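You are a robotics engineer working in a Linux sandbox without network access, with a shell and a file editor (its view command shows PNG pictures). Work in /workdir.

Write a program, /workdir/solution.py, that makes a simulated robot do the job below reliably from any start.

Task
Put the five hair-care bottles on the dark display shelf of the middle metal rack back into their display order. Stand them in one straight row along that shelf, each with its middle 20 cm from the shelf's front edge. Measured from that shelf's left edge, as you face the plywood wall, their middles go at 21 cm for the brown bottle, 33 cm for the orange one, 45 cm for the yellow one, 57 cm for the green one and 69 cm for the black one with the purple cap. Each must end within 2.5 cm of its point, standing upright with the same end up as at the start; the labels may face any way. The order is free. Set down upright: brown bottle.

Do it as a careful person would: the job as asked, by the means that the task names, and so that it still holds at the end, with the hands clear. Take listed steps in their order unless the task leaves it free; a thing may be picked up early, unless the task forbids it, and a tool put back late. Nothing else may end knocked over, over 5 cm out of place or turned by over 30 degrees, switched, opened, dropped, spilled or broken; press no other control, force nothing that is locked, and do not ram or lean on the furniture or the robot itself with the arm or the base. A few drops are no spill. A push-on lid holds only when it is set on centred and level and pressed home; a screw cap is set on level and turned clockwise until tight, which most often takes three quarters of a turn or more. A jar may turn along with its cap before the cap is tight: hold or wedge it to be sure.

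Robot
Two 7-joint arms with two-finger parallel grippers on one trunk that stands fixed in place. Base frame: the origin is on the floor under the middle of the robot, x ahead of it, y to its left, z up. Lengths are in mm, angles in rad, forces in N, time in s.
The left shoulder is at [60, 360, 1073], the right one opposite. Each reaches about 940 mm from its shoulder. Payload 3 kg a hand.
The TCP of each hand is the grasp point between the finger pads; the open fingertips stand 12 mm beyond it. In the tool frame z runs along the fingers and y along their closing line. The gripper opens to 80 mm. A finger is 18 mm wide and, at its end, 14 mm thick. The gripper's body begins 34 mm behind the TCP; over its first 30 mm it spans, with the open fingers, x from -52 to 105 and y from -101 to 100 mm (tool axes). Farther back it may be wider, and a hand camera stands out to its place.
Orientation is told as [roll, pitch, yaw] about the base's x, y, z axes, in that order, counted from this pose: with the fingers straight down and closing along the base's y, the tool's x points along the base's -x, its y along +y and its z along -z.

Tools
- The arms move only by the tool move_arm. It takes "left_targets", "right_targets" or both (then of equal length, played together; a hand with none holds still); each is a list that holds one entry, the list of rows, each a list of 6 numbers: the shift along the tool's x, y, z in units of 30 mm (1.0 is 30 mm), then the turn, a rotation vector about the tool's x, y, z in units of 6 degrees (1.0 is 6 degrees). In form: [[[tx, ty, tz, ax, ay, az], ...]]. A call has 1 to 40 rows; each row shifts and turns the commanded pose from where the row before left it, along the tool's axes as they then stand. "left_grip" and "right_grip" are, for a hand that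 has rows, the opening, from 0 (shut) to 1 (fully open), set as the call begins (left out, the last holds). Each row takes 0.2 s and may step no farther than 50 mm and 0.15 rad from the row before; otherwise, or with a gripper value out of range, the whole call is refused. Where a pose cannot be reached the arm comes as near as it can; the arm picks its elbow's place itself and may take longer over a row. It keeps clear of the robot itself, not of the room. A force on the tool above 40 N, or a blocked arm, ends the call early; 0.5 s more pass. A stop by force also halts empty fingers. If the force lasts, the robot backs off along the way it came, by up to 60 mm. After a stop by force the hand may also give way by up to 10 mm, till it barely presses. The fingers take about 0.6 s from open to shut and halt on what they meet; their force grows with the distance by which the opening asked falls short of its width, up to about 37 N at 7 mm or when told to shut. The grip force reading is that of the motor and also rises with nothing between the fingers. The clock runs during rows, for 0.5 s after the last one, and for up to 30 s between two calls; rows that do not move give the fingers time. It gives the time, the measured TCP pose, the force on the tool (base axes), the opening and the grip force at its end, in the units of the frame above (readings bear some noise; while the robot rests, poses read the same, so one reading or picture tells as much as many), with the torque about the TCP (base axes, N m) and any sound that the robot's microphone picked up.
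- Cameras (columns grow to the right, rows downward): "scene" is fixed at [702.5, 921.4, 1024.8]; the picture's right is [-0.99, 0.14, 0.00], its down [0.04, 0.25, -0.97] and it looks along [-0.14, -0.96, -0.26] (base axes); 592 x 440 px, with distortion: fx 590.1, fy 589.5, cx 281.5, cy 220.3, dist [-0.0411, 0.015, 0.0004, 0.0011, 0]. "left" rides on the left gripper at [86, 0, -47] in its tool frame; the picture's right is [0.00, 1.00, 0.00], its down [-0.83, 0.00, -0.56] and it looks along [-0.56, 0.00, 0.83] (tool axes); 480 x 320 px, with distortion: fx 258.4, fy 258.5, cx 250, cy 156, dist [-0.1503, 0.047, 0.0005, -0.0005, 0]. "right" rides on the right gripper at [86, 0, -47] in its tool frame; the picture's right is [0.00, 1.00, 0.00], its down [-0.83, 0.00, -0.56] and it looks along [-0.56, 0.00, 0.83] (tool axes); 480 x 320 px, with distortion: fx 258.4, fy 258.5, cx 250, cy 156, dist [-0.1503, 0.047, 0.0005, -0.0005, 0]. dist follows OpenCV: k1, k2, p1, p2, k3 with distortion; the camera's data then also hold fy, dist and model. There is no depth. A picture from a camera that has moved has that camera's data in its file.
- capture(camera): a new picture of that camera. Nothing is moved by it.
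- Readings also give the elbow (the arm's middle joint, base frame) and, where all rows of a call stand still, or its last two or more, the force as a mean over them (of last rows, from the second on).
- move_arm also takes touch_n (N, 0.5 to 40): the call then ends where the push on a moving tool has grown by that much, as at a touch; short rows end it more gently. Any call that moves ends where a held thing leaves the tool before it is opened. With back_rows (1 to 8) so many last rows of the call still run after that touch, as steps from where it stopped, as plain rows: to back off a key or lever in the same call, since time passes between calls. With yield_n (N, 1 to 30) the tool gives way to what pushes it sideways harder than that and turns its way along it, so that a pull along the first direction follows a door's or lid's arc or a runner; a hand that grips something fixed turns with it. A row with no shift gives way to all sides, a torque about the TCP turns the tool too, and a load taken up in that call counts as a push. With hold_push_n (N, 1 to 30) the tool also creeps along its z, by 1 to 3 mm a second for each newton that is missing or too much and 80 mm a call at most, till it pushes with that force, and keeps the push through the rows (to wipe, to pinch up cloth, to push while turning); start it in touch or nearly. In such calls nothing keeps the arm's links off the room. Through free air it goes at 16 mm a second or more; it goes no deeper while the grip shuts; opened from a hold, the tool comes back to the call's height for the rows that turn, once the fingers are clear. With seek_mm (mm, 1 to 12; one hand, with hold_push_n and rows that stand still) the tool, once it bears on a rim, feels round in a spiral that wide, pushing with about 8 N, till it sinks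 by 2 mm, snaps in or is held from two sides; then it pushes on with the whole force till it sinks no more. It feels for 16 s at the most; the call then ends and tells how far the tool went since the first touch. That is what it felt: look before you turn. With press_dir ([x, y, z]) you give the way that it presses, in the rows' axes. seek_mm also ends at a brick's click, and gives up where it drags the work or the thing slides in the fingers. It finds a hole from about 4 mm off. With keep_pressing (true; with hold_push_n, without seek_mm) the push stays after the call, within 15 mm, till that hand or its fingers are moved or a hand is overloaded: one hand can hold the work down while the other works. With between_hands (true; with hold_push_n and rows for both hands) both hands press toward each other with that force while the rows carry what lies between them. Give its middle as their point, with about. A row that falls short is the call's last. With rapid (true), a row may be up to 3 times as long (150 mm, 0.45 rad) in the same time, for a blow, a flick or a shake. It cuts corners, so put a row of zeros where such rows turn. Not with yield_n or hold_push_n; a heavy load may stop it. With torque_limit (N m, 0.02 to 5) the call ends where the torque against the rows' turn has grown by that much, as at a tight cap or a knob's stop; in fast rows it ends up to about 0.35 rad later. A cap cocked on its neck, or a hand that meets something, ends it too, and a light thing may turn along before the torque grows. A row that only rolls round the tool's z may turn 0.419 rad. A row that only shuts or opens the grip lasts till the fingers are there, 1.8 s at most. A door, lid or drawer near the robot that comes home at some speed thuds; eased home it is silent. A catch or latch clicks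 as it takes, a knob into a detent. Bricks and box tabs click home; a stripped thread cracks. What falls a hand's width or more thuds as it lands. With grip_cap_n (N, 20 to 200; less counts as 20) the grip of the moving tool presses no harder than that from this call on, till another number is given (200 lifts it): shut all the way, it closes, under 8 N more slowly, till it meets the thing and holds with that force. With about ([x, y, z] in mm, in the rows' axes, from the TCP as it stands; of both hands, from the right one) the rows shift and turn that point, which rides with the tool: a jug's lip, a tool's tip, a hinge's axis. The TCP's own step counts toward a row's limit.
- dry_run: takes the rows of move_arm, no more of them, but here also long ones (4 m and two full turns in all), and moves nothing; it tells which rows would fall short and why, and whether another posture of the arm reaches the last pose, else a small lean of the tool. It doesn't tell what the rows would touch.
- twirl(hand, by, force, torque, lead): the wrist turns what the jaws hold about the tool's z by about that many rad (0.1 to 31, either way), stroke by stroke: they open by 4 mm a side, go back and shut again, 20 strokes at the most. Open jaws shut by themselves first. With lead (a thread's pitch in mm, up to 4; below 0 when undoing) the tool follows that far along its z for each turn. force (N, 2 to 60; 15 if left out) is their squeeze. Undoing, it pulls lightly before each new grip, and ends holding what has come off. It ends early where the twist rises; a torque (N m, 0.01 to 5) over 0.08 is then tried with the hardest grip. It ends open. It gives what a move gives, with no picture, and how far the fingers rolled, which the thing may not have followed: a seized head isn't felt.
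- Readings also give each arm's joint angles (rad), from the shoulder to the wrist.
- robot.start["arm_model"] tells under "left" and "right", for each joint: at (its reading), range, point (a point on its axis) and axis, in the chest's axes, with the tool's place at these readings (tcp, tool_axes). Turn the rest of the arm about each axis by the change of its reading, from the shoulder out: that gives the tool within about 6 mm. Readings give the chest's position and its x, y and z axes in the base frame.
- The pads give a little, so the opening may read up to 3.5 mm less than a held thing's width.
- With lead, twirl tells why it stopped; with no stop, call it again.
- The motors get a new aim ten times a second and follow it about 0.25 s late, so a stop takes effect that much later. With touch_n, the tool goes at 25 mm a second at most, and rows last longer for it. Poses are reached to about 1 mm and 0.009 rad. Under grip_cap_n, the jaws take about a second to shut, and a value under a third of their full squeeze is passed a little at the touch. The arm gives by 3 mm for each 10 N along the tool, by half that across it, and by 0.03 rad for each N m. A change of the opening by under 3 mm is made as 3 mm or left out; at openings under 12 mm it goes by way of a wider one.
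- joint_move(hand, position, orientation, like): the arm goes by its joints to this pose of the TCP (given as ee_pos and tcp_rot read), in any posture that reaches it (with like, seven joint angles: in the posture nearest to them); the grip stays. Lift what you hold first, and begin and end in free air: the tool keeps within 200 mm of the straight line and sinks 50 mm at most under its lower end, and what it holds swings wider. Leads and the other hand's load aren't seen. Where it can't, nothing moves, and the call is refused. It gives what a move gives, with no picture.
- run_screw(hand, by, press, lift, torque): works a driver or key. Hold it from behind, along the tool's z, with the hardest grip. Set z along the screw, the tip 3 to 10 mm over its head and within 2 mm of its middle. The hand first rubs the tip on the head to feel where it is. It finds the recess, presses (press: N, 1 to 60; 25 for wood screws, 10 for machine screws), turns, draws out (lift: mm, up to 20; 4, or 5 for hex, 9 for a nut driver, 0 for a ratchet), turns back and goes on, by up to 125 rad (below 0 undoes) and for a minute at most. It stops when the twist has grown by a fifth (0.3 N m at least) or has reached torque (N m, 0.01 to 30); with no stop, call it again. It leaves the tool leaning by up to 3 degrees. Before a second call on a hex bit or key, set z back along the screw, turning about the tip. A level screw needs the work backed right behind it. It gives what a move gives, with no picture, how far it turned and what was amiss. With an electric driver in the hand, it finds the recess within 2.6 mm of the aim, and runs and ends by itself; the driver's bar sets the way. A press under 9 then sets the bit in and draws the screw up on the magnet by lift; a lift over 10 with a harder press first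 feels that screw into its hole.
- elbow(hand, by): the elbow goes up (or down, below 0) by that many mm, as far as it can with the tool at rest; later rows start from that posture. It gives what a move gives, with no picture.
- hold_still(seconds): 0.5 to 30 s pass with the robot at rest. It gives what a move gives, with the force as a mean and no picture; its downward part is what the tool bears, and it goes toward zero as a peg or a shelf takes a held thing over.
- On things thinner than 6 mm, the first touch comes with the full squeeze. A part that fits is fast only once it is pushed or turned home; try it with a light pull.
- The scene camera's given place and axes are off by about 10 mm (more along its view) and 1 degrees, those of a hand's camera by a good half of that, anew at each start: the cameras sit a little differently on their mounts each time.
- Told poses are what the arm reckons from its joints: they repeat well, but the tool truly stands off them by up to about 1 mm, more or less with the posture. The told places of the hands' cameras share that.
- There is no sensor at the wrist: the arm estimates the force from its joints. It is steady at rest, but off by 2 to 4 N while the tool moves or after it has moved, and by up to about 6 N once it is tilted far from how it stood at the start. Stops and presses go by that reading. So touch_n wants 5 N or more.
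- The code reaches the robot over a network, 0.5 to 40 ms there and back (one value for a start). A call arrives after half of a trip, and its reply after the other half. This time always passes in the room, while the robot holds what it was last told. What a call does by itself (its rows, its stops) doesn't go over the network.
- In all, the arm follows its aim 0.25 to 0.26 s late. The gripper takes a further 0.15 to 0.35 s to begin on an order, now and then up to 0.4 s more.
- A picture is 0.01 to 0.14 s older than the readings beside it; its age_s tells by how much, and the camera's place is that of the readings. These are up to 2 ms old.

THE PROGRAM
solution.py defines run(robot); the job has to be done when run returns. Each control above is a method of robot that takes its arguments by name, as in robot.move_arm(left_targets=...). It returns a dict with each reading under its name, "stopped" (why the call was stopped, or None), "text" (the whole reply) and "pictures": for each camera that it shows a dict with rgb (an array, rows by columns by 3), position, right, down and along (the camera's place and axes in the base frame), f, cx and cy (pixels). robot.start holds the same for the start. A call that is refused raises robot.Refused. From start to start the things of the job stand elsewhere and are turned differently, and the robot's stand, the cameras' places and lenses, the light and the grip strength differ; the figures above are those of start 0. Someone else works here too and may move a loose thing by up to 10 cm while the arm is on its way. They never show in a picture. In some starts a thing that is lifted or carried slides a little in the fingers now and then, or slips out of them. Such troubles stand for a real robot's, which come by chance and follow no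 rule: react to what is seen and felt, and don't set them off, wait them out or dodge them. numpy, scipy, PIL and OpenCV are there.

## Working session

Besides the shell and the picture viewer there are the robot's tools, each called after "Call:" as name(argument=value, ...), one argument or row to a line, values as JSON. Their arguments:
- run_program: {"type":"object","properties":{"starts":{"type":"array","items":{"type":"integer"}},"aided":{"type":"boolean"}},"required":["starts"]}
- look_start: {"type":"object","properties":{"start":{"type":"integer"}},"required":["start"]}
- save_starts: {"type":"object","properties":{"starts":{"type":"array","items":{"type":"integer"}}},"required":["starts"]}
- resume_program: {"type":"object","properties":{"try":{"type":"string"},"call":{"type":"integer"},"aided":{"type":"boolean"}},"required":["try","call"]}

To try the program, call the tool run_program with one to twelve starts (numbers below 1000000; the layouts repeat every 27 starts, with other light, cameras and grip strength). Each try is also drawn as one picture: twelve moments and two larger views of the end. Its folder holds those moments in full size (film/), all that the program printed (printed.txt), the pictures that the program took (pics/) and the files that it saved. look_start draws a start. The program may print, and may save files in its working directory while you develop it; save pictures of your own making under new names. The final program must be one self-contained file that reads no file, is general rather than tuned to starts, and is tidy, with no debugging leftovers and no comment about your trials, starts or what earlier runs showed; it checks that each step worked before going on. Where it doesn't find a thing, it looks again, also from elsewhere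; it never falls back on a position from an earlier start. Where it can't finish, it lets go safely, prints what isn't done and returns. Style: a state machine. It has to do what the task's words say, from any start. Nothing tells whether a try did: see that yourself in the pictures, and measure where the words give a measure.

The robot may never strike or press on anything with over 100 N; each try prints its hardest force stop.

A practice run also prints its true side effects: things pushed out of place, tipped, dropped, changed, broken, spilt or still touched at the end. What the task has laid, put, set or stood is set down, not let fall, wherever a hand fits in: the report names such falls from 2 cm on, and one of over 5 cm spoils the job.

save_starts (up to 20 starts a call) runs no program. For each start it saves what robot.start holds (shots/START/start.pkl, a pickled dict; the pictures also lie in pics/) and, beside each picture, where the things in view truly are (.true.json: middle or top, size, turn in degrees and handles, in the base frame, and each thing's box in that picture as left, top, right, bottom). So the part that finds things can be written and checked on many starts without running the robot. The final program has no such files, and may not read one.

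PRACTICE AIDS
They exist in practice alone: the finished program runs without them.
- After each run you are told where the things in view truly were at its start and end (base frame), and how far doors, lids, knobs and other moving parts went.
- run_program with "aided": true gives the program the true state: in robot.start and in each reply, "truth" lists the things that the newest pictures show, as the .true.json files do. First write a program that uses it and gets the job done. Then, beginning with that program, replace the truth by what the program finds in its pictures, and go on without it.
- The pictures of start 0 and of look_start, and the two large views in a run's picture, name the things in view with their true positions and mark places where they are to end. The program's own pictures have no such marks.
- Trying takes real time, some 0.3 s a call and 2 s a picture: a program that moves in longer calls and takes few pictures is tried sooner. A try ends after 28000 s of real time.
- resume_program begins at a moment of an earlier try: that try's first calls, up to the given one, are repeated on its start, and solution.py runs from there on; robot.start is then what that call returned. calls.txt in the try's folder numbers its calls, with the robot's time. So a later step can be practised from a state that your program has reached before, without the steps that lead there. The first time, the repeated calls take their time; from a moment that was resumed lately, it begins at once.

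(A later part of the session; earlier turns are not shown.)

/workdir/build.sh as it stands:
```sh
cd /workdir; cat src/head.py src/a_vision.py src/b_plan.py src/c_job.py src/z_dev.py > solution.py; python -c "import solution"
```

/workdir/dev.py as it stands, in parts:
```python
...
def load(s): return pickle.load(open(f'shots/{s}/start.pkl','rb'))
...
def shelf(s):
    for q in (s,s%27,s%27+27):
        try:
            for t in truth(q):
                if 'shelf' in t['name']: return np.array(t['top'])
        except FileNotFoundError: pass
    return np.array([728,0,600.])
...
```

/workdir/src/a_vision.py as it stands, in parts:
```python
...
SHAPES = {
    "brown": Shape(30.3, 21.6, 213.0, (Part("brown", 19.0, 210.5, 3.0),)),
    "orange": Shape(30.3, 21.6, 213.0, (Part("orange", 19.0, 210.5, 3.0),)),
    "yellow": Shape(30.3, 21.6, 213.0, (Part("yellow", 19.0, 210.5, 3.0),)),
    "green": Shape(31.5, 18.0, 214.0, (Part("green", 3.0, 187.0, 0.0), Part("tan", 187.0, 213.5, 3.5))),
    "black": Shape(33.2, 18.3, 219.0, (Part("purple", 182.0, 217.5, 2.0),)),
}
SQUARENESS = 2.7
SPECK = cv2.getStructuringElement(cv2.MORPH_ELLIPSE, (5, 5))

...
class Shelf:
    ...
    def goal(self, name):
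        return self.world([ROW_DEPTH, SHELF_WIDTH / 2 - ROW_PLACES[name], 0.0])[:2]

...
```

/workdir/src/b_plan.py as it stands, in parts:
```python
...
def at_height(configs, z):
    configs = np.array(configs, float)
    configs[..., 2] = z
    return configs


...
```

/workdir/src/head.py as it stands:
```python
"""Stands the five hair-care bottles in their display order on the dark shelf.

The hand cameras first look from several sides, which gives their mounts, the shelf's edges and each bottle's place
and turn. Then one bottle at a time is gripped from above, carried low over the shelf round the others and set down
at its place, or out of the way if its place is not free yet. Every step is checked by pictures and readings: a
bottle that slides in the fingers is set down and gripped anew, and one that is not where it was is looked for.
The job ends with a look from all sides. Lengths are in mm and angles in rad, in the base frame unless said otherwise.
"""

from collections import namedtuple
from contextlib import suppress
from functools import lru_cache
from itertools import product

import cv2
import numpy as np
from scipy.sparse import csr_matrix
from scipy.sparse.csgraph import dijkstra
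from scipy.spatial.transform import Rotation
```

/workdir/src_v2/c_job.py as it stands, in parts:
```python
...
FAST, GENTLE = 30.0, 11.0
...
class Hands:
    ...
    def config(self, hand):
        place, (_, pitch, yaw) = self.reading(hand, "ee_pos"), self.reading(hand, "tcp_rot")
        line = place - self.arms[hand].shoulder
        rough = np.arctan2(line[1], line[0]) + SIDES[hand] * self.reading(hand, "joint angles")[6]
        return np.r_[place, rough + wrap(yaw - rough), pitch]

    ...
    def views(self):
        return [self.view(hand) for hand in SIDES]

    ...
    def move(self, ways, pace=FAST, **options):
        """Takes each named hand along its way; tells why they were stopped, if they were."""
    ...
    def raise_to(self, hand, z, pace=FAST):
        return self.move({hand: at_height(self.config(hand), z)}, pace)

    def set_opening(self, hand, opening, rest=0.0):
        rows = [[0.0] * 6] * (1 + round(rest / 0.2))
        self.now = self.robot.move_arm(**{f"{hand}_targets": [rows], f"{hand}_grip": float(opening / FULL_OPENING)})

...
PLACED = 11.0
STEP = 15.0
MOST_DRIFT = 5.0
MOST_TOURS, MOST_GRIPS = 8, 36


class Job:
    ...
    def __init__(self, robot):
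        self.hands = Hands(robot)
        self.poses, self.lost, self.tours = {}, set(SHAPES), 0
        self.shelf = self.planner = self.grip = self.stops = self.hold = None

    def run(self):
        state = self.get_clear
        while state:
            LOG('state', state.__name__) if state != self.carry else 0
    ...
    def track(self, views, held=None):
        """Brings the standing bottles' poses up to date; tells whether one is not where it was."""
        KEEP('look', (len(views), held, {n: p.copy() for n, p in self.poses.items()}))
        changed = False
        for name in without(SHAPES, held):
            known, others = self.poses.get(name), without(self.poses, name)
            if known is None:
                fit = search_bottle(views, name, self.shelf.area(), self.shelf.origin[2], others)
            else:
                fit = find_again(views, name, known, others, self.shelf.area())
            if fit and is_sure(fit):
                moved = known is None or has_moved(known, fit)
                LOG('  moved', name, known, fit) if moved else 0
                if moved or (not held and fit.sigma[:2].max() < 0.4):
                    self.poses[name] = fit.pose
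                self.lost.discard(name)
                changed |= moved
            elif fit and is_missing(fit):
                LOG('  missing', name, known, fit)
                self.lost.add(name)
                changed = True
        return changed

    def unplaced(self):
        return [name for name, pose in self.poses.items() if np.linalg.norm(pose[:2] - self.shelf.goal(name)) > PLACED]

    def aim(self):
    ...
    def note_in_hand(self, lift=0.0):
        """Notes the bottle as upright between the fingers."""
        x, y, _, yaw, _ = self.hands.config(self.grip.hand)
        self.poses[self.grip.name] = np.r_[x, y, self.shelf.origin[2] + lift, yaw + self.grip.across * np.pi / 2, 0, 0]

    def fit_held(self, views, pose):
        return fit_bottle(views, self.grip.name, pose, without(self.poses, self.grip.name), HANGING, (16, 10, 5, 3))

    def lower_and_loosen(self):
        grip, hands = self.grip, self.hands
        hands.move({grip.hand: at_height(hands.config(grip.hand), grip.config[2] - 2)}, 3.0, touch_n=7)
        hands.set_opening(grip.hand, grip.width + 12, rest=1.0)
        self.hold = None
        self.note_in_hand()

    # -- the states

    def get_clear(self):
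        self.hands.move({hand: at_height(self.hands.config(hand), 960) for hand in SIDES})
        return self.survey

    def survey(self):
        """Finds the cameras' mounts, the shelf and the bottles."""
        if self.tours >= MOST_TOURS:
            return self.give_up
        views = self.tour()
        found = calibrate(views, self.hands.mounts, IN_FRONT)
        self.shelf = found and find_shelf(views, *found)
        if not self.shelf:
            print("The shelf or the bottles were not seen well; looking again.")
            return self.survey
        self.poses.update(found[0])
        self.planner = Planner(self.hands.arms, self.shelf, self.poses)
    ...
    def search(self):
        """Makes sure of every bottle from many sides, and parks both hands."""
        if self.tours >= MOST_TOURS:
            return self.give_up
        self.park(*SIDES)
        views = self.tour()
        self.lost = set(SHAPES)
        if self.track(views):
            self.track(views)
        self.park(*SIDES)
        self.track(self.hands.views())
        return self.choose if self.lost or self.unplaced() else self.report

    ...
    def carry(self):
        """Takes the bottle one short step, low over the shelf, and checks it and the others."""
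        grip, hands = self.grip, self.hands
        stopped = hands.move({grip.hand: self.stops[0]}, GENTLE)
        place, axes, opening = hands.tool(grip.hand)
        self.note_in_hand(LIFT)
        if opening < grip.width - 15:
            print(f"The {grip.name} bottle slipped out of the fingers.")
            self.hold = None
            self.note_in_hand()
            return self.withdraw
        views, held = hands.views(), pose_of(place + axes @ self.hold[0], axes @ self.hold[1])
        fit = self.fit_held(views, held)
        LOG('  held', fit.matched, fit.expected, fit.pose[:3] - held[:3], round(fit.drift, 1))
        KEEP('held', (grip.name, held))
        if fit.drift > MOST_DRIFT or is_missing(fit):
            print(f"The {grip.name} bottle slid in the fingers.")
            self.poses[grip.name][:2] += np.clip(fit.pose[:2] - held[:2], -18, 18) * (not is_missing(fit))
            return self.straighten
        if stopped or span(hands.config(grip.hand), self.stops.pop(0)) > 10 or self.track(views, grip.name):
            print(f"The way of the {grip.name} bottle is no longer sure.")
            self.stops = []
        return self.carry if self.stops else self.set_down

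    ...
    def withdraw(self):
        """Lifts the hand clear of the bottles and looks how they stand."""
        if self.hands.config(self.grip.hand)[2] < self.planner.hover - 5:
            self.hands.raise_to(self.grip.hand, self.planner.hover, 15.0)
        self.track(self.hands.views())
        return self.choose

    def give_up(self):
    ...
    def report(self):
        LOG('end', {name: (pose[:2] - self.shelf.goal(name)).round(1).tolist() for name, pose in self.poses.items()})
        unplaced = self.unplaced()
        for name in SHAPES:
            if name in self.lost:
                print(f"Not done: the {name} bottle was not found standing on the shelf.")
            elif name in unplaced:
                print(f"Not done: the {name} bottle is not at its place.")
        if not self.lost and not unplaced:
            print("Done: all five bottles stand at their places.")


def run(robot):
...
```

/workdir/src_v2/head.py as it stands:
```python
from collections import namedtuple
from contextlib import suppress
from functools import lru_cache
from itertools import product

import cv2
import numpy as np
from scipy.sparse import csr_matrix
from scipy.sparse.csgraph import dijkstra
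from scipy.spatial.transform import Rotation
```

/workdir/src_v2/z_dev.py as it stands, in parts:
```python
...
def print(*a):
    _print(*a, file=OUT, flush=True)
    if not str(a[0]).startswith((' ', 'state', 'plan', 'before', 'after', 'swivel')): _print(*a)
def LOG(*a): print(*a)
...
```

View /workdir/runs/018_start648024/film.png

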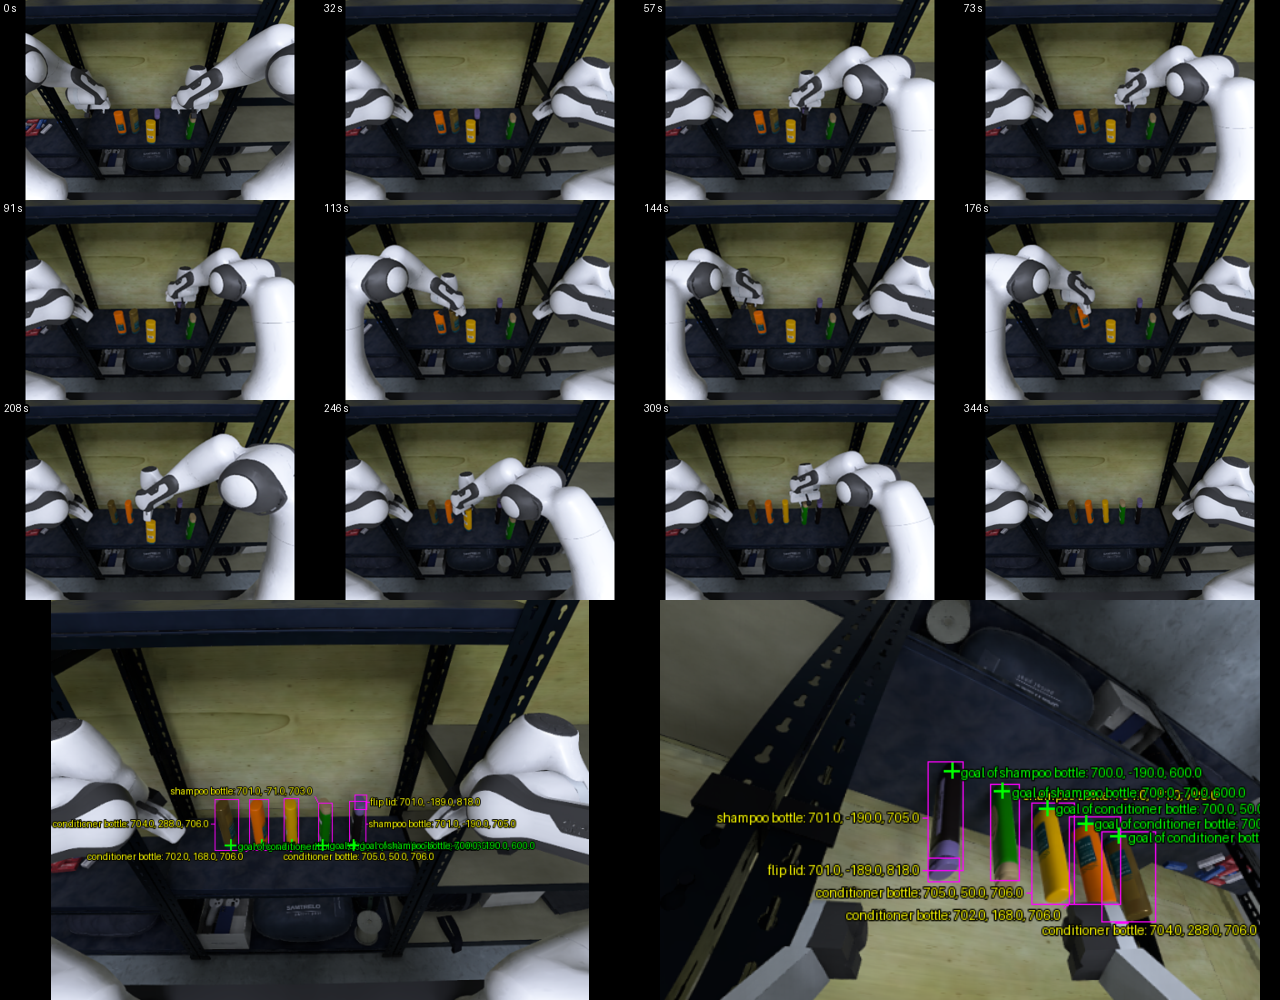

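```bash
cd /workdir && ls runs/018_start648024/pics | grep right.png | head -50 | tr '\n' ' '; sed -n 83,112p runs/018_start648024/calls.txt | tr '\n' ';'; python - <<'EOF'
import glob, json
for f in sorted(glob.glob('runs/018_start648024/pics/*_right.json'))[6:42]:
    j=json.load(open(f)); print(f[-14:], [round(x,1) for x in j['position']], [round(x,2) for x in j['along']])
EOF
```

```text
000_right.png 004_right.png 008_right.png 011_right.png 015_right.png 018_right.png 022_right.png 029_right.png 032_right.png 036_right.png 039_right.png 042_right.png 046_right.png 049_right.png 052_right.png 056_right.png 059_right.png 062_right.png 066_right.png 071_right.png 076_right.png 079_right.png 083_right.png 086_right.png 089_right.png 093_right.png 096_right.png 099_right.png 103_right.png 110_right.png 117_right.png 121_right.png 124_right.png 127_right.png 131_right.png 134_right.png 137_right.png 140_right.png 144_right.png 147_right.png 150_right.png 153_right.png 157_right.png 160_right.png 163_right.png 166_right.png 170_right.png 173_right.png 176_right.png 183_right.png 83 80.6 s move_arm;84 80.7 s capture;85 80.7 s capture;86 82.7 s move_arm;87 82.7 s capture;88 82.8 s capture;89 84.7 s move_arm;90 84.8 s capture;91 84.8 s capture;92 87.8 s move_arm;93 90.8 s move_arm;94 91.9 s move_arm;95 94.2 s move_arm;96 94.3 s capture;97 94.3 s capture;98 99.6 s move_arm;99 100.7 s joint_move;100 104.0 s move_arm;101 104.8 s move_arm;102 104.8 s capture;103 104.9 s capture;104 106.4 s move_arm;105 106.5 s capture;106 106.5 s capture;107 109.5 s move_arm;108 109.5 s capture;109 109.6 s capture;110 111.7 s move_arm;111 111.7 s capture;112 111.8 s capture;022_right.json [288.3, -364.6, 1064.7] [0.65, 0.35, -0.67]
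029_right.json [513.7, -29.0, 936.9] [0.57, -0.0, -0.82]
032_right.json [513.1, -29.8, 887.9] [0.57, -0.0, -0.82]
036_right.json [513.9, -30.0, 838.1] [0.57, -0.0, -0.82]
039_right.json [513.9, -29.9, 838.2] [0.57, -0.0, -0.82]
042_right.json [514.3, -29.3, 853.0] [0.57, -0.0, -0.82]
046_right.json [522.3, -41.4, 854.3] [0.56, -0.01, -0.83]
049_right.json [529.8, -54.3, 854.8] [0.56, -0.0, -0.83]
052_right.json [537.2, -66.3, 854.1] [0.56, -0.0, -0.83]
056_right.json [545.6, -78.7, 854.3] [0.56, -0.0, -0.83]
059_right.json [552.8, -90.1, 853.7] [0.56, -0.01, -0.83]
062_right.json [560.7, -103.8, 853.7] [0.57, -0.01, -0.82]
066_right.json [568.5, -115.5, 855.9] [0.56, 0.01, -0.83]
071_right.json [568.5, -113.1, 855.6] [0.56, -0.0, -0.83]
076_right.json [563.5, -109.2, 838.4] [0.56, 0.0, -0.83]
079_right.json [563.4, -108.4, 853.8] [0.56, -0.0, -0.83]
083_right.json [569.0, -115.5, 854.4] [0.56, -0.0, -0.83]
086_right.json [576.0, -127.7, 854.6] [0.56, -0.0, -0.83]
089_right.json [583.5, -140.5, 853.9] [0.57, -0.0, -0.82]
093_right.json [591.7, -152.5, 853.8] [0.57, -0.0, -0.82]
096_right.json [600.1, -164.6, 854.6] [0.56, -0.0, -0.83]
099_right.json [607.1, -177.2, 853.7] [0.56, -0.0, -0.83]
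103_right.json [614.6, -189.7, 854.5] [0.57, -0.01, -0.82]
110_right.json [615.2, -190.1, 934.3] [0.57, 0.0, -0.82]
117_right.json [290.7, -366.3, 1065.7] [0.65, 0.36, -0.67]
121_right.json [290.7, -366.4, 1065.7] [0.65, 0.36, -0.67]
124_right.json [290.7, -366.4, 1065.7] [0.65, 0.36, -0.67]
127_right.json [290.7, -366.4, 1065.7] [0.65, 0.36, -0.67]
131_right.json [291.0, -366.4, 1065.6] [0.65, 0.36, -0.67]
134_right.json [291.0, -366.4, 1065.6] [0.65, 0.36, -0.67]
137_right.json [291.0, -366.3, 1065.6] [0.65, 0.36, -0.67]
140_right.json [291.0, -366.3, 1065.6] [0.65, 0.36, -0.67]
144_right.json [291.1, -366.3, 1065.6] [0.65, 0.36, -0.67]
147_right.json [291.0, -366.3, 1065.6] [0.65, 0.36, -0.67]
150_right.json [291.0, -366.3, 1065.6] [0.65, 0.36, -0.67]
153_right.json [291.0, -366.3, 1065.6] [0.65, 0.36, -0.67]
```

```bash
cd /workdir && python - <<'EOF'
import cv2, numpy as np
ids=['032','036','039','042','059','062','066','071','076','079','103','110']
t=[]
for i in ids:
    im=cv2.imread(f'runs/018_start648024/pics/{i}_right.png').astype(np.float32)
    im=(255*(im/255)**0.7).astype(np.uint8)
    im=cv2.resize(im[60:320,90:410],(400,325)); cv2.putText(im,i,(4,16),0,0.6,(255,255,255),2); t.append(im)
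cv2.imwrite('pics/t.png',np.vstack([np.hstack(t[i:i+4]) for i in range(0,12,4)]))
EOF
python - <<'EOF'
import json,glob
f=sorted(glob.glob('/workdir/shots/0/pics/*.true.json')+glob.glob('/workdir/shots/0/*.true.json'))
print(f)
for p in f[:3]:
    j=json.load(open(p))
    for t in (j if isinstance(j,list) else j.get('things',j)):
        if 'lid' in t['name'] or 'shampoo' in t['name']: print(t)
EOF
```

```text
['/workdir/shots/0/pics/000_left.true.json', '/workdir/shots/0/pics/000_right.true.json', '/workdir/shots/0/pics/000_scene.true.json']
{'name': 'shampoo bottle', 'centre': [594.0, -285.0, 703.0], 'size': [63.0, 36.0, 206.0], 'yaw': 0.0, 'tilt': 0, 'foot_top_z': [600.0, 806.0]}
{'name': 'shampoo bottle', 'centre': [669.0, -169.0, 705.0], 'size': [67.0, 38.0, 211.0], 'yaw': 0.0, 'tilt': 0, 'foot_top_z': [600.0, 811.0], 'box': [-3, 140, 9, 164]}
{'name': 'flip lid', 'centre': [594.0, -285.0, 810.0], 'handles': [[594.0, -305.0, 807.0]], 'moves': 'turns', 'axis': [-1.0, 0.0, 0.0], 'pivot': [594.0, -267.0, 806.0], 'now': -0.0, 'shut_open': [0.0, 165.0]}
{'name': 'flip lid', 'centre': [669.0, -169.0, 815.0], 'handles': [[669.0, -189.0, 812.0]], 'moves': 'turns', 'axis': [-1.0, 0.0, 0.0], 'pivot': [669.0, -151.0, 811.0], 'now': -0.0, 'shut_open': [0.0, 165.0]}
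{'name': 'flip lid', 'centre': [666.0, 281.0, 605.0], 'handles': [[689.0, 286.0, 608.0]], 'moves': 'turns', 'axis': [-0.21, 0.98, 0.0], 'pivot': [644.0, 276.0, 609.0], 'now': 0.0, 'shut_open': [0.0, 165.0], 'box': [235, 136, 251, 142]}
{'name': 'flip lid', 'centre': [666.0, 152.0, 605.0], 'handles': [[643.0, 147.0, 608.0]], 'moves': 'turns', 'axis': [0.23, -0.97, 0.0], 'pivot': [688.0, 157.0, 609.0], 'now': 0.0, 'shut_open': [0.0, 165.0], 'box': [154, 137, 169, 142]}
{'name': 'flip lid', 'centre': [592.0, 69.0, 605.0], 'handles': [[587.0, 92.0, 608.0]], 'moves': 'turns', 'axis': [-0.98, -0.2, 0.0], 'pivot': [597.0, 47.0, 609.0], 'now': 0.0, 'shut_open': [0.0, 165.0], 'box': [111, 98, 122, 115]}
{'name': 'shampoo bottle', 'centre': [594.0, -285.0, 703.0], 'size': [63.0, 36.0, 206.0], 'yaw': 0.0, 'tilt': 0, 'foot_top_z': [600.0, 806.0], 'box': [135, 125, 214, 285]}
{'name': 'shampoo bottle', 'centre': [669.0, -169.0, 705.0], 'size': [67.0, 38.0, 211.0], 'yaw': 0.0, 'tilt': 0, 'foot_top_z': [600.0, 811.0], 'box': [267, 167, 319, 318]}
{'name': 'flip lid', 'centre': [594.0, -285.0, 810.0], 'handles': [[594.0, -305.0, 807.0]], 'moves': 'turns', 'axis': [-1.0, 0.0, 0.0], 'pivot': [594.0, -267.0, 806.0], 'now': -0.0, 'shut_open': [0.0, 165.0], 'box': [133, 250, 185, 301]}
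{'name': 'flip lid', 'centre': [669.0, -169.0, 815.0], 'handles': [[669.0, -189.0, 812.0]], 'moves': 'turns', 'axis': [-1.0, 0.0, 0.0], 'pivot': [669.0, -151.0, 811.0], 'now': -0.0, 'shut_open': [0.0, 165.0], 'box': [275, 305, 318, 333]}
{'name': 'flip lid', 'centre': [666.0, 281.0, 605.0], 'handles': [[689.0, 286.0, 608.0]], 'moves': 'turns', 'axis': [-0.21, 0.98, 0.0], 'pivot': [644.0, 276.0, 609.0], 'now': 0.0, 'shut_open': [0.0, 165.0]}
{'name': 'flip lid', 'centre': [666.0, 152.0, 605.0], 'handles': [[643.0, 147.0, 608.0]], 'moves': 'turns', 'axis': [0.23, -0.97, 0.0], 'pivot': [688.0, 157.0, 609.0], 'now': 0.0, 'shut_open': [0.0, 165.0]}
{'name': 'flip lid', 'centre': [592.0, 69.0, 605.0], 'handles': [[587.0, 92.0, 608.0]], 'moves': 'turns', 'axis': [-0.98, -0.2, 0.0], 'pivot': [597.0, 47.0, 609.0], 'now': 0.0, 'shut_open': [0.0, 165.0], 'box': [423, 136, 428, 152]}
{'name': 'shampoo bottle', 'centre': [594.0, -285.0, 703.0], 'size': [63.0, 36.0, 206.0], 'yaw': 0.0, 'tilt': 0, 'foot_top_z': [600.0, 806.0], 'box': [244, 176, 275, 259]}
{'name': 'shampoo bottle', 'centre': [669.0, -169.0, 705.0], 'size': [67.0, 38.0, 211.0], 'yaw': 0.0, 'tilt': 0, 'foot_top_z': [600.0, 811.0], 'box': [208, 186, 244, 293]}
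{'name': 'flip lid', 'centre': [594.0, -285.0, 810.0], 'handles': [[594.0, -305.0, 807.0]], 'moves': 'turns', 'axis': [-1.0, 0.0, 0.0], 'pivot': [594.0, -267.0, 806.0], 'now': -0.0, 'shut_open': [0.0, 165.0], 'box': [244, 171, 273, 178]}
{'name': 'flip lid', 'centre': [669.0, -169.0, 815.0], 'handles': [[669.0, -189.0, 812.0]], 'moves': 'turns', 'axis': [-1.0, 0.0, 0.0], 'pivot': [669.0, -151.0, 811.0], 'now': -0.0, 'shut_open': [0.0, 165.0], 'box': [208, 180, 243, 188]}
{'name': 'flip lid', 'centre': [666.0, 281.0, 605.0], 'handles': [[689.0, 286.0, 608.0]], 'moves': 'turns', 'axis': [-0.21, 0.98, 0.0], 'pivot': [644.0, 276.0, 609.0], 'now': 0.0, 'shut_open': [0.0, 165.0], 'box': [229, 412, 236, 425]}
{'name': 'flip lid', 'centre': [666.0, 152.0, 605.0], 'handles': [[643.0, 147.0, 608.0]], 'moves': 'turns', 'axis': [0.23, -0.97, 0.0], 'pivot': [688.0, 157.0, 609.0], 'now': 0.0, 'shut_open': [0.0, 165.0]}
{'name': 'flip lid', 'centre': [592.0, 69.0, 605.0], 'handles': [[587.0, 92.0, 608.0]], 'moves': 'turns', 'axis': [-0.98, -0.2, 0.0], 'pivot': [597.0, 47.0, 609.0], 'now': 0.0, 'shut_open': [0.0, 165.0], 'box': [281, 339, 295, 346]}
```

View /workdir/pics/t.png

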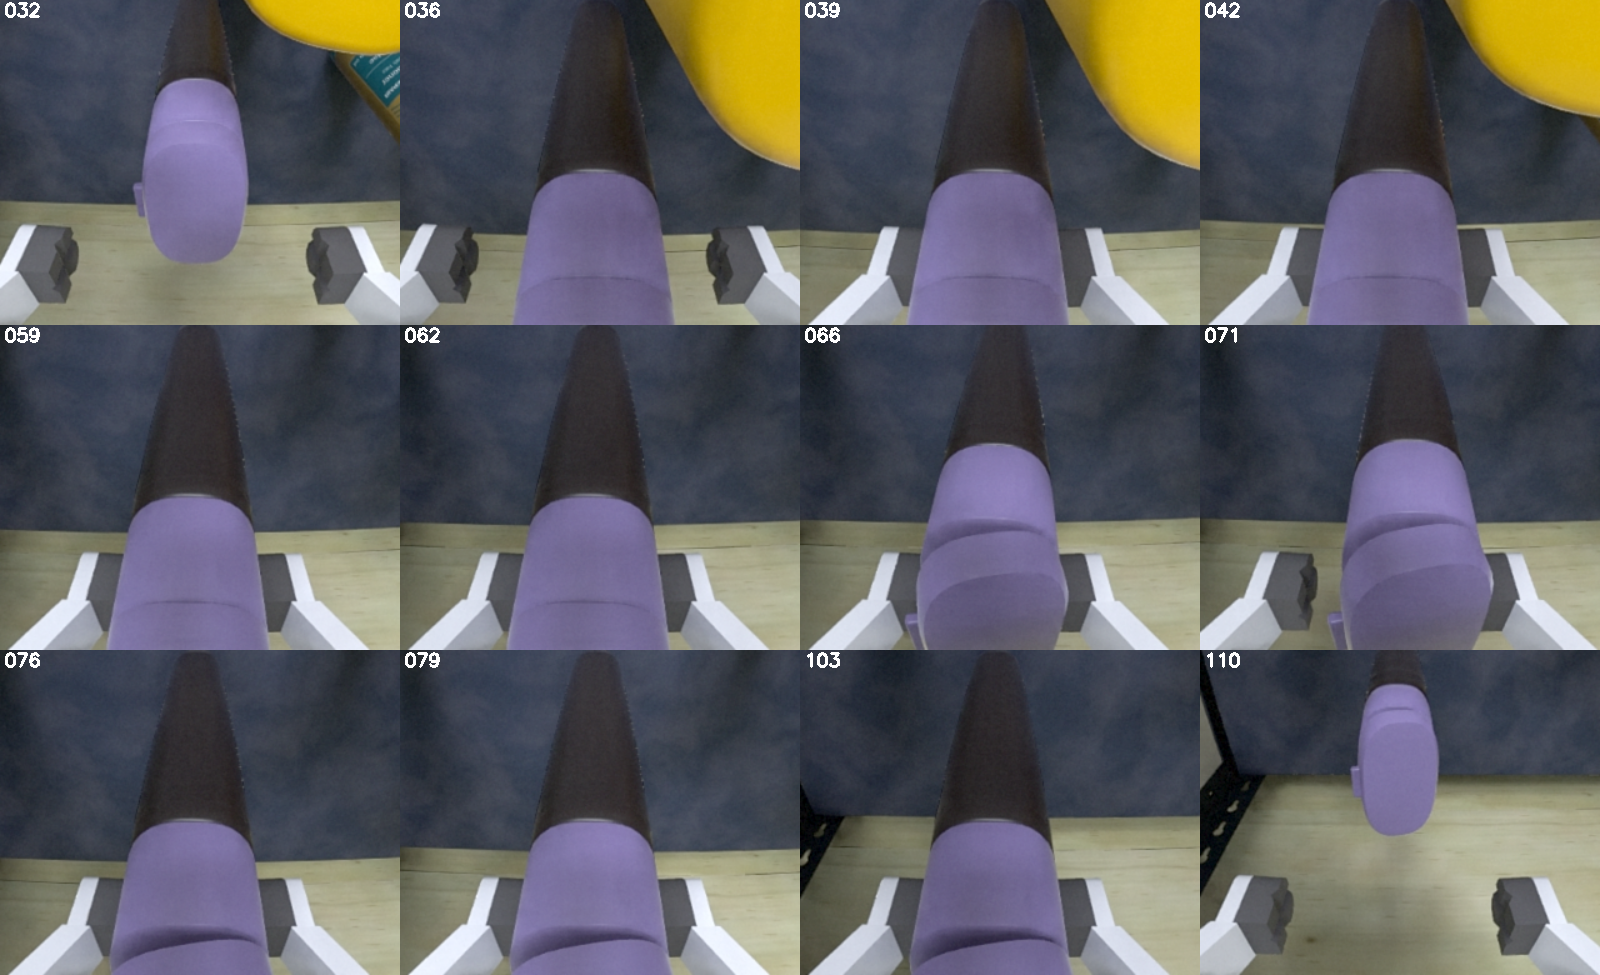

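```bash
cd /workdir && cp solution.py final_v1.py && cat > solution.py <<'EOF'
import numpy as np
def show(tag, r, robot):
    t = robot.capture(camera='right').get('truth') or []
    lids = [(x['centre'], x['now']) for x in t if 'lid' in x['name'] and x['centre'][2] > 800 and x['centre'][1] > -230]
    bot = [(x['centre'], x['tilt']) for x in t if 'shampoo' in x['name'] and x['centre'][1] > -230]
    print(tag, r['clock'], r['right_ee_pos'], r['right_ft_force'], r['right_opening'], r['stopped'] and r['stopped'][:30], lids, bot, [l for l in r['text'].split('\n') if 'sound' in l.lower() or 'click' in l.lower() or 'heard' in l.lower()])
def down(robot, mm, n, **k):
    return robot.move_arm(right_targets=[[[0, 0, mm / 30 / n, 0, 0, 0]] * n], **k)
def run(robot):
    r = down(robot, 0, 1, right_grip=0.0); show('shut', r, robot)
    r = down(robot, r['right_ee_pos'][2] - (819 + 12 + 20), 4); show('above', r, robot)
    r = down(robot, 24, 16, touch_n=5); show('touch', r, robot)
    r = robot.hold_still(seconds=0.5); show('still', r, robot)
    for f in (6, 10, 15, 20, 25):
        r = down(robot, 0, 8, hold_push_n=f); show(f'push {f}', r, robot)
    r = down(robot, -20, 5); show('up', r, robot)
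    r = down(robot, 26, 16, touch_n=5); show('touch', r, robot)
    r = down(robot, -60, 5); show('up', r, robot)
EOF
```

```text
(no output)
```

Call:
resume_program(
  try="018_start648024",
  call=97,
  aided=true,
)

```text
start 648024: the program ran to its end; ended at 118 s after 24 calls; force stops 0; side effects: none; picture: runs/019_start648024/film.png
truly, at the start (base frame, mm): conditioner bottle middle [524.0, 11.0, 706.0], turned 80.0 degrees; conditioner bottle middle [603.0, 220.0, 706.0], turned -86.0 degrees; conditioner bottle middle [617.0, 124.0, 706.0], turned -42.0 degrees; shampoo bottle middle [561.0, -252.0, 703.0], turned 0.0 degrees; shampoo bottle middle [600.0, -30.0, 705.0], turned 0.0 degrees; flip lid middle [561.0, -252.0, 810.0], turned to -0.0 degrees (shut 0.0, open 165.0); flip lid middle [600.0, -30.0, 815.0], turned to -0.0 degrees (shut 0.0, open 165.0); flip lid middle [603.0, 220.0, 605.0], turned to 0.0 degrees (shut 0.0, open 165.0); flip lid middle [617.0, 124.0, 605.0], turned to 0.0 degrees (shut 0.0, open 165.0)
truly, at the end (base frame, mm): conditioner bottle middle [524.0, 11.0, 706.0], turned 80.0 degrees; middle rack display shelf top [679.0, 49.0, 600.0], turned -90.0 degrees; conditioner bottle middle [603.0, 220.0, 706.0], turned -86.0 degrees; conditioner bottle middle [617.0, 124.0, 706.0], turned -42.0 degrees; shampoo bottle middle [561.0, -252.0, 703.0], turned 0.0 degrees; shampoo bottle middle [701.0, -190.0, 705.0], turned 0.0 degrees; flip lid middle [701.0, -191.0, 815.0], turned to -0.0 degrees (shut 0.0, open 165.0); flip lid middle [561.0, -252.0, 810.0], turned to -0.0 degrees (shut 0.0, open 165.0); flip lid middle [617.0, 124.0, 605.0], turned to 0.0 degrees (shut 0.0, open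 165.0)
truly, parts that move: flip lid turns from 0 (shut) to 165 (open) degrees: -0 at the start, -0 to -0 on the way, -0 at the end; flip lid turns from 0 (shut) to 165 (open) degrees: -0 at the start, -0 to -0 on the way, -0 at the end; flip lid turns from 0 (shut) to 165 (open) degrees: 0 at the start, 0 to 0 on the way, 0 at the end; flip lid turns from 0 (shut) to 165 (open) degrees: 0 at the start, 0 to 0 on the way, 0 at the end; flip lid turns from 0 (shut) to 165 (open) degrees: -0 at the start, -0 to -0 on the way, -0 at the end; flip lid turns from 0 (shut) to 165 (open) degrees: -0 at the start, -0 to -0 on the way, -0 at the end; flip lid turns from 0 (shut) to 165 (open) degrees: -0 at the start, -0 to -0 on the way, -0 at the end; flip lid turns from 0 (shut) to 165 (open) degrees: -0 at the start, -0 to -0 on the way, -0 at the end
shut 95.7 [701.0, -189.9, 888.3] [-0.5, -1.2, 0.9] 0.0 None [([701.0, -189.0, 818.0], 10.0)] [([701.0, -190.0, 705.0], 0)] []
above 97.1 [701.2, -189.9, 850.7] [-0.2, -0.5, 1.0] 0.0 None [([701.0, -189.0, 818.0], 10.0)] [([701.0, -190.0, 705.0], 0)] []
touch 100.6 [702.1, -190.3, 834.9] [0.3, -1.4, 2.0] 0.0 stopped in row 15 (right hand) [([701.0, -190.0, 817.0], 5.2)] [([701.0, -190.0, 705.0], 0)] []
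still 101.7 [702.1, -190.2, 834.8] [0.0, -1.9, 2.0] 0.0 None [([701.0, -190.0, 817.0], 5.2)] [([701.0, -190.0, 705.0], 0)] []
push 6 103.9 [702.1, -190.0, 834.4] [-1.6, -2.7, 5.8] 0.0 None [([701.0, -190.0, 817.0], 4.3)] [([701.0, -190.0, 705.0], 0)] []
push 10 106.1 [701.8, -189.7, 832.3] [-1.2, -2.3, 9.3] 0.0 None [([701.0, -189.0, 815.0], 0.3)] [([701.0, -190.0, 705.0], 0)] ['heard: click']
push 15 108.3 [702.6, -189.6, 832.2] [-2.8, -2.6, 16.5] 0.0 None [([702.0, -189.0, 815.0], -0.0)] [([702.0, -190.0, 705.0], 0)] []
push 20 110.5 [703.3, -189.3, 832.2] [-2.8, -2.5, 20.0] 0.0 None [([703.0, -189.0, 815.0], -0.0)] [([702.0, -190.0, 706.0], 1)] []
push 25 112.6 [704.0, -189.1, 832.5] [-3.8, -3.4, 25.4] 0.0 None [([703.0, -189.0, 815.0], -0.0)] [([702.0, -190.0, 706.0], 1)] []
up 114.2 [701.7, -189.2, 839.0] [-0.8, -0.9, -0.5] 0.0 None [([702.0, -191.0, 815.0], -0.0)] [([701.0, -190.0, 705.0], 0)] []
touch 116.2 [702.2, -189.2, 832.2] [-0.3, -1.2, 0.5] 0.0 stopped in row 7 (right hand): [([701.0, -191.0, 815.0], -0.0)] [([701.0, -190.0, 705.0], 0)] []
up 117.8 [701.2, -189.4, 892.4] [-0.5, -1.1, 0.6] 0.0 None [([701.0, -191.0, 815.0], -0.0)] [([701.0, -190.0, 705.0], 0)] []
```

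```bash
cd /workdir && cat > moved.py <<'EOF'
import sys, glob, json, numpy as np
for d in sorted(glob.glob('runs/'+sys.argv[1])):
    n=int(d.split('start')[1]); seen={}
    for p in glob.glob(f'shots/{n%27}/pics/*.true.json'):
        j=json.load(open(p))
        for t in (j if isinstance(j,list) else j.get('things')):
            if 'bottle' in t['name']: seen[tuple(t['centre'][:2])]=1
    tcps=[]; pit=[]
    for f in glob.glob(d+'/pics/*t.json'):
        j=json.load(open(f)); r,dn,a=(np.array(j[k]) for k in('right','down','along'))
        x=-0.83*dn-0.56*a; z=-0.56*dn+0.83*a
        t=np.array(j['position'])-86*x+47*z
        if t[2]<803: tcps.append(t[:2])
    tcps=np.array(tcps)
    print(n,[round(float(np.linalg.norm(tcps-c,axis=1).min())) for c in seen], end=' | ')
EOF
python moved.py '01[5-8]_*'
python - <<'EOF'
p='/workdir/src/a_vision.py'; s=open(p).read()
s=s.replace('''SQUARENESS = 2.7
''','''LID_ON_TOP = ("green", "black")
SQUARENESS = 2.7
''')
open(p,'w').write(s)
p='/workdir/src/c_job.py'; s=open(p).read()
s=s.replace('''MOST_DRIFT = 5.0
''','''MOST_DRIFT = 5.0
LID_FORCES = (13, 26)
''')
s=s.replace('''        self.shelf = self.planner = self.grip = self.stops = self.hold = None
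''','''        self.shelf = self.planner = self.grip = self.stops = self.hold = None
        self.loose_lids = {}
''')
s=s.replace('''                LOG('  moved', name, known, fit) if moved else 0
''','''                LOG('  moved', name, known, fit) if moved else 0
                if moved and known is not None:
                    print(f"The {name} bottle stands {np.linalg.norm(fit.pose[:2] - known[:2]):.0f} mm off.")
''')
s=s.replace('''    def fit_held(self, views, pose):
''','''    def note_slide(self):
        """A flip lid's tab can catch on a finger as its bottle slides; notes the forces to press it home with."""
        if self.grip.name in LID_ON_TOP:
            self.loose_lids[self.grip.name] = list(LID_FORCES)

    def fit_held(self, views, pose):
''')
s=s.replace('''        hands.set_opening(grip.hand, grip.width + 12, rest=1.0)
''','''        if hands.config(grip.hand)[2] > grip.config[2] + 5:
            self.note_slide()
        hands.set_opening(grip.hand, grip.width + 12, rest=1.0)
''')
s=s.replace('''            self.hold = None
            self.note_in_hand()
            return self.withdraw
''','''            self.hold = None
            self.note_slide()
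            self.note_in_hand()
            return self.withdraw
''')
s=s.replace('''            print(f"The {grip.name} bottle slid in the fingers.")
''','''            print(f"The {grip.name} bottle slid in the fingers.")
            self.note_slide()
''')
s=s.replace('''        if self.hands.config(self.grip.hand)[2] < self.planner.hover - 5:
            self.hands.raise_to(self.grip.hand, self.planner.hover, 15.0)
        self.track(self.hands.views())
        return self.choose
''','''        grip, hands = self.grip, self.hands
        if hands.config(grip.hand)[2] < self.planner.hover - 5:
            hands.raise_to(grip.hand, self.planner.hover, 15.0)
        self.track(hands.views())
        below = np.linalg.norm(self.poses[grip.name][:2] - hands.config(grip.hand)[:2]) < 25
        return self.press_lid if self.loose_lids.get(grip.name) and below and not self.lost else self.choose

    def press_lid(self):
        """Presses a flip lid home with the shut fingertips, and tells by their height whether it is shut."""
        grip, hands = self.grip, self.hands
        pose, (yaw, pitch) = self.poses[grip.name], hands.config(grip.hand)[3:]
        shut = pose[2] + SHAPES[grip.name].height + 13 * np.cos(pitch) + 9 * abs(np.sin(pitch))
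        above, force = np.r_[pose[:2], shut + 28, yaw, pitch], self.loose_lids[grip.name].pop(0)
        hands.set_opening(grip.hand, 0.0)
        if not hands.move({grip.hand: above}, GENTLE, touch_n=8):
            hands.move({grip.hand: at_height(above, shut - 12)}, 1.5, touch_n=force)
        LOG('  lid', grip.name, force, round(hands.config(grip.hand)[2] - shut, 1), hands.now['text'].count('heard'))
        if abs(hands.config(grip.hand)[2] - shut) < 2.0:
            print(f"The {grip.name} bottle's lid is shut.")
            del self.loose_lids[grip.name]
        hands.raise_to(grip.hand, self.planner.hover, GENTLE)
        return self.release
''')
s=s.replace('''                print(f"Not done: the {name} bottle is not at its place.")
        if not self.lost and not unplaced:
''','''                print(f"Not done: the {name} bottle is not at its place.")
            elif name in self.loose_lids:
                print(f"Not done: the {name} bottle's lid may stand ajar.")
        if not (self.lost or unplaced or self.loose_lids):
''')
open(p,'w').write(s)
p='/workdir/src/head.py'; s=open(p).read()
s=s.replace('''bottle that slides in the fingers is set down and gripped anew, and one that is not where it was is looked for.
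The job ends with a look from all sides. Lengths are in mm and angles in rad, in the base frame unless said otherwise.
''','''bottle that slides in the fingers is set down and gripped anew and has its lid pressed home, and one that is not
where it was is looked for. The job ends with a look from all sides.

Lengths are in mm and angles in rad, in the base frame unless said otherwise.
''')
open(p,'w').write(s)
EOF
sh build.sh; diff src_v2/c_job.py src/c_job.py | head -100
```

```text
109 [2, 2, 2, 1, 1] | 1085 [2, 2, 2, 2, 2] | 1356 [2, 2, 2, 2, 2] | 1628 [3, 2, 2, 0, 1] | 1901 [1, 1, 3, 1, 2] | 2172 [1, 0, 1, 1, 1] | 2444 [3, 4, 3, 1, 1] | 272 [1, 3, 2, 1, 2] | 2720 [2, 1, 1, 1, 1] | 543 [2, 1, 2, 0, 1] | 814 [1, 3, 4, 1, 2] | 110716 [5, 4, 4, 0, 0] | 136367 [2, 3, 3, 0, 1] | 27000 [3, 3, 3, 1, 2] | 32704 [3, 3, 3, 0, 1] | 40509 [1, 1, 4, 3, 2] | 54037 [1, 3, 2, 1, 1] | 70213 [0, 1, 1, 1, 1] | 90006 [2, 3, 3, 1, 1] | 189018 [1, 2, 3, 2, 2] | 243262 [1, 2, 2, 2, 2] | 324021 [0, 1, 1, 1, 1] | 405049 [1, 2, 2, 1, 2] | 513023 [1, 1, 2, 1, 0] | 648024 [1, 2, 2, 1, 1] | 783025 [2, 2, 2, 1, 1] | 945026 [3, 3, 3, 1, 1] | 103a104
> LID_FORCES = (13, 26)
113a115
>         self.loose_lids = {}
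163a166,167
>                 if moved and known is not None:
>                     print(f"The {name} bottle stands {np.linalg.norm(fit.pose[:2] - known[:2]):.0f} mm off.")
186a191,195
>     def note_slide(self):
>         """A flip lid's tab can catch on a finger as its bottle slides; notes the forces to press it home with."""
>         if self.grip.name in LID_ON_TOP:
>             self.loose_lids[self.grip.name] = list(LID_FORCES)
> 
192a202,203
>         if hands.config(grip.hand)[2] > grip.config[2] + 5:
>             self.note_slide()
299a311
>             self.note_slide()
307a320
>             self.note_slide()
349,352c362,383
<         if self.hands.config(self.grip.hand)[2] < self.planner.hover - 5:
<             self.hands.raise_to(self.grip.hand, self.planner.hover, 15.0)
<         self.track(self.hands.views())
<         return self.choose
---
>         grip, hands = self.grip, self.hands
>         if hands.config(grip.hand)[2] < self.planner.hover - 5:
>             hands.raise_to(grip.hand, self.planner.hover, 15.0)
>         self.track(hands.views())
>         below = np.linalg.norm(self.poses[grip.name][:2] - hands.config(grip.hand)[:2]) < 25
>         return self.press_lid if self.loose_lids.get(grip.name) and below and not self.lost else self.choose
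> 
>     def press_lid(self):
>         """Presses a flip lid home with the shut fingertips, and tells by their height whether it is shut."""
>         grip, hands = self.grip, self.hands
>         pose, (yaw, pitch) = self.poses[grip.name], hands.config(grip.hand)[3:]
>         shut = pose[2] + SHAPES[grip.name].height + 13 * np.cos(pitch) + 9 * abs(np.sin(pitch))
>         above, force = np.r_[pose[:2], shut + 28, yaw, pitch], self.loose_lids[grip.name].pop(0)
>         hands.set_opening(grip.hand, 0.0)
>         if not hands.move({grip.hand: above}, GENTLE, touch_n=8):
>             hands.move({grip.hand: at_height(above, shut - 12)}, 1.5, touch_n=force)
>         LOG('  lid', grip.name, force, round(hands.config(grip.hand)[2] - shut, 1), hands.now['text'].count('heard'))
>         if abs(hands.config(grip.hand)[2] - shut) < 2.0:
>             print(f"The {grip.name} bottle's lid is shut.")
>             del self.loose_lids[grip.name]
>         hands.raise_to(grip.hand, self.planner.hover, GENTLE)
>         return self.release
373c404,406
<         if not self.lost and not unplaced:
---
>             elif name in self.loose_lids:
>                 print(f"Not done: the {name} bottle's lid may stand ajar.")
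>         if not (self.lost or unplaced or self.loose_lids):
```

```bash
cd /workdir && python - <<'EOF'
p='/workdir/src/c_job.py'; s=open(p).read()
s=s.replace('''    def unplaced(self):
        return [name for name, pose in self.poses.items() if np.linalg.norm(pose[:2] - self.shelf.goal(name)) > PLACED]
''','''    def is_placed(self, name):
        return np.linalg.norm(self.poses[name][:2] - self.shelf.goal(name)) < PLACED

    def unfinished(self):
        return [name for name in self.poses if not self.is_placed(name) or self.loose_lids.get(name)]
''')
s=s.replace('''        below = np.linalg.norm(self.poses[grip.name][:2] - hands.config(grip.hand)[:2]) < 25
        return self.press_lid if self.loose_lids.get(grip.name) and below and not self.lost else self.choose
''','''        below = np.linalg.norm(self.poses[grip.name][:2] - hands.config(grip.hand)[:2]) < 25
        return self.press_lid if self.loose_lids.get(grip.name) and below and not self.lost else self.choose
''')
i=s.index("        unplaced = self.unplaced()\n"); j=s.index("\n\ndef run(robot):")
s=s[:i]+'''        undone = [f"the {name} bottle was not found standing on the shelf" for name in sorted(self.lost)]
        undone += [f"the {name} bottle is not at its place"
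                   for name in self.poses if name not in self.lost and not self.is_placed(name)]
        undone += [f"the {name} bottle's lid may stand ajar" for name in self.loose_lids]
        print(f"Not done: {'; '.join(undone)}." if undone else "Done: all five bottles stand at their places.")
'''+s[j:]
s=s.replace("self.unplaced()","self.unfinished()")
open(p,'w').write(s)
EOF
sh build.sh; grep -n "unplaced\|unfinished" src/c_job.py; tail -14 src/c_job.py
```

```text
181:    def unfinished(self):
246:        return self.choose if self.lost or self.unfinished() else self.report
253:        if not self.unfinished():
257:        plan = self.planner.choose(self.unfinished())
                self.park(*SIDES)
        return self.report

    def report(self):
        LOG('end', {name: (pose[:2] - self.shelf.goal(name)).round(1).tolist() for name, pose in self.poses.items()})
        undone = [f"the {name} bottle was not found standing on the shelf" for name in sorted(self.lost)]
        undone += [f"the {name} bottle is not at its place"
                   for name in self.poses if name not in self.lost and not self.is_placed(name)]
        undone += [f"the {name} bottle's lid may stand ajar" for name in self.loose_lids]
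        print(f"Not done: {'; '.join(undone)}." if undone else "Done: all five bottles stand at their places.")


def run(robot):
    Job(robot).run()
```

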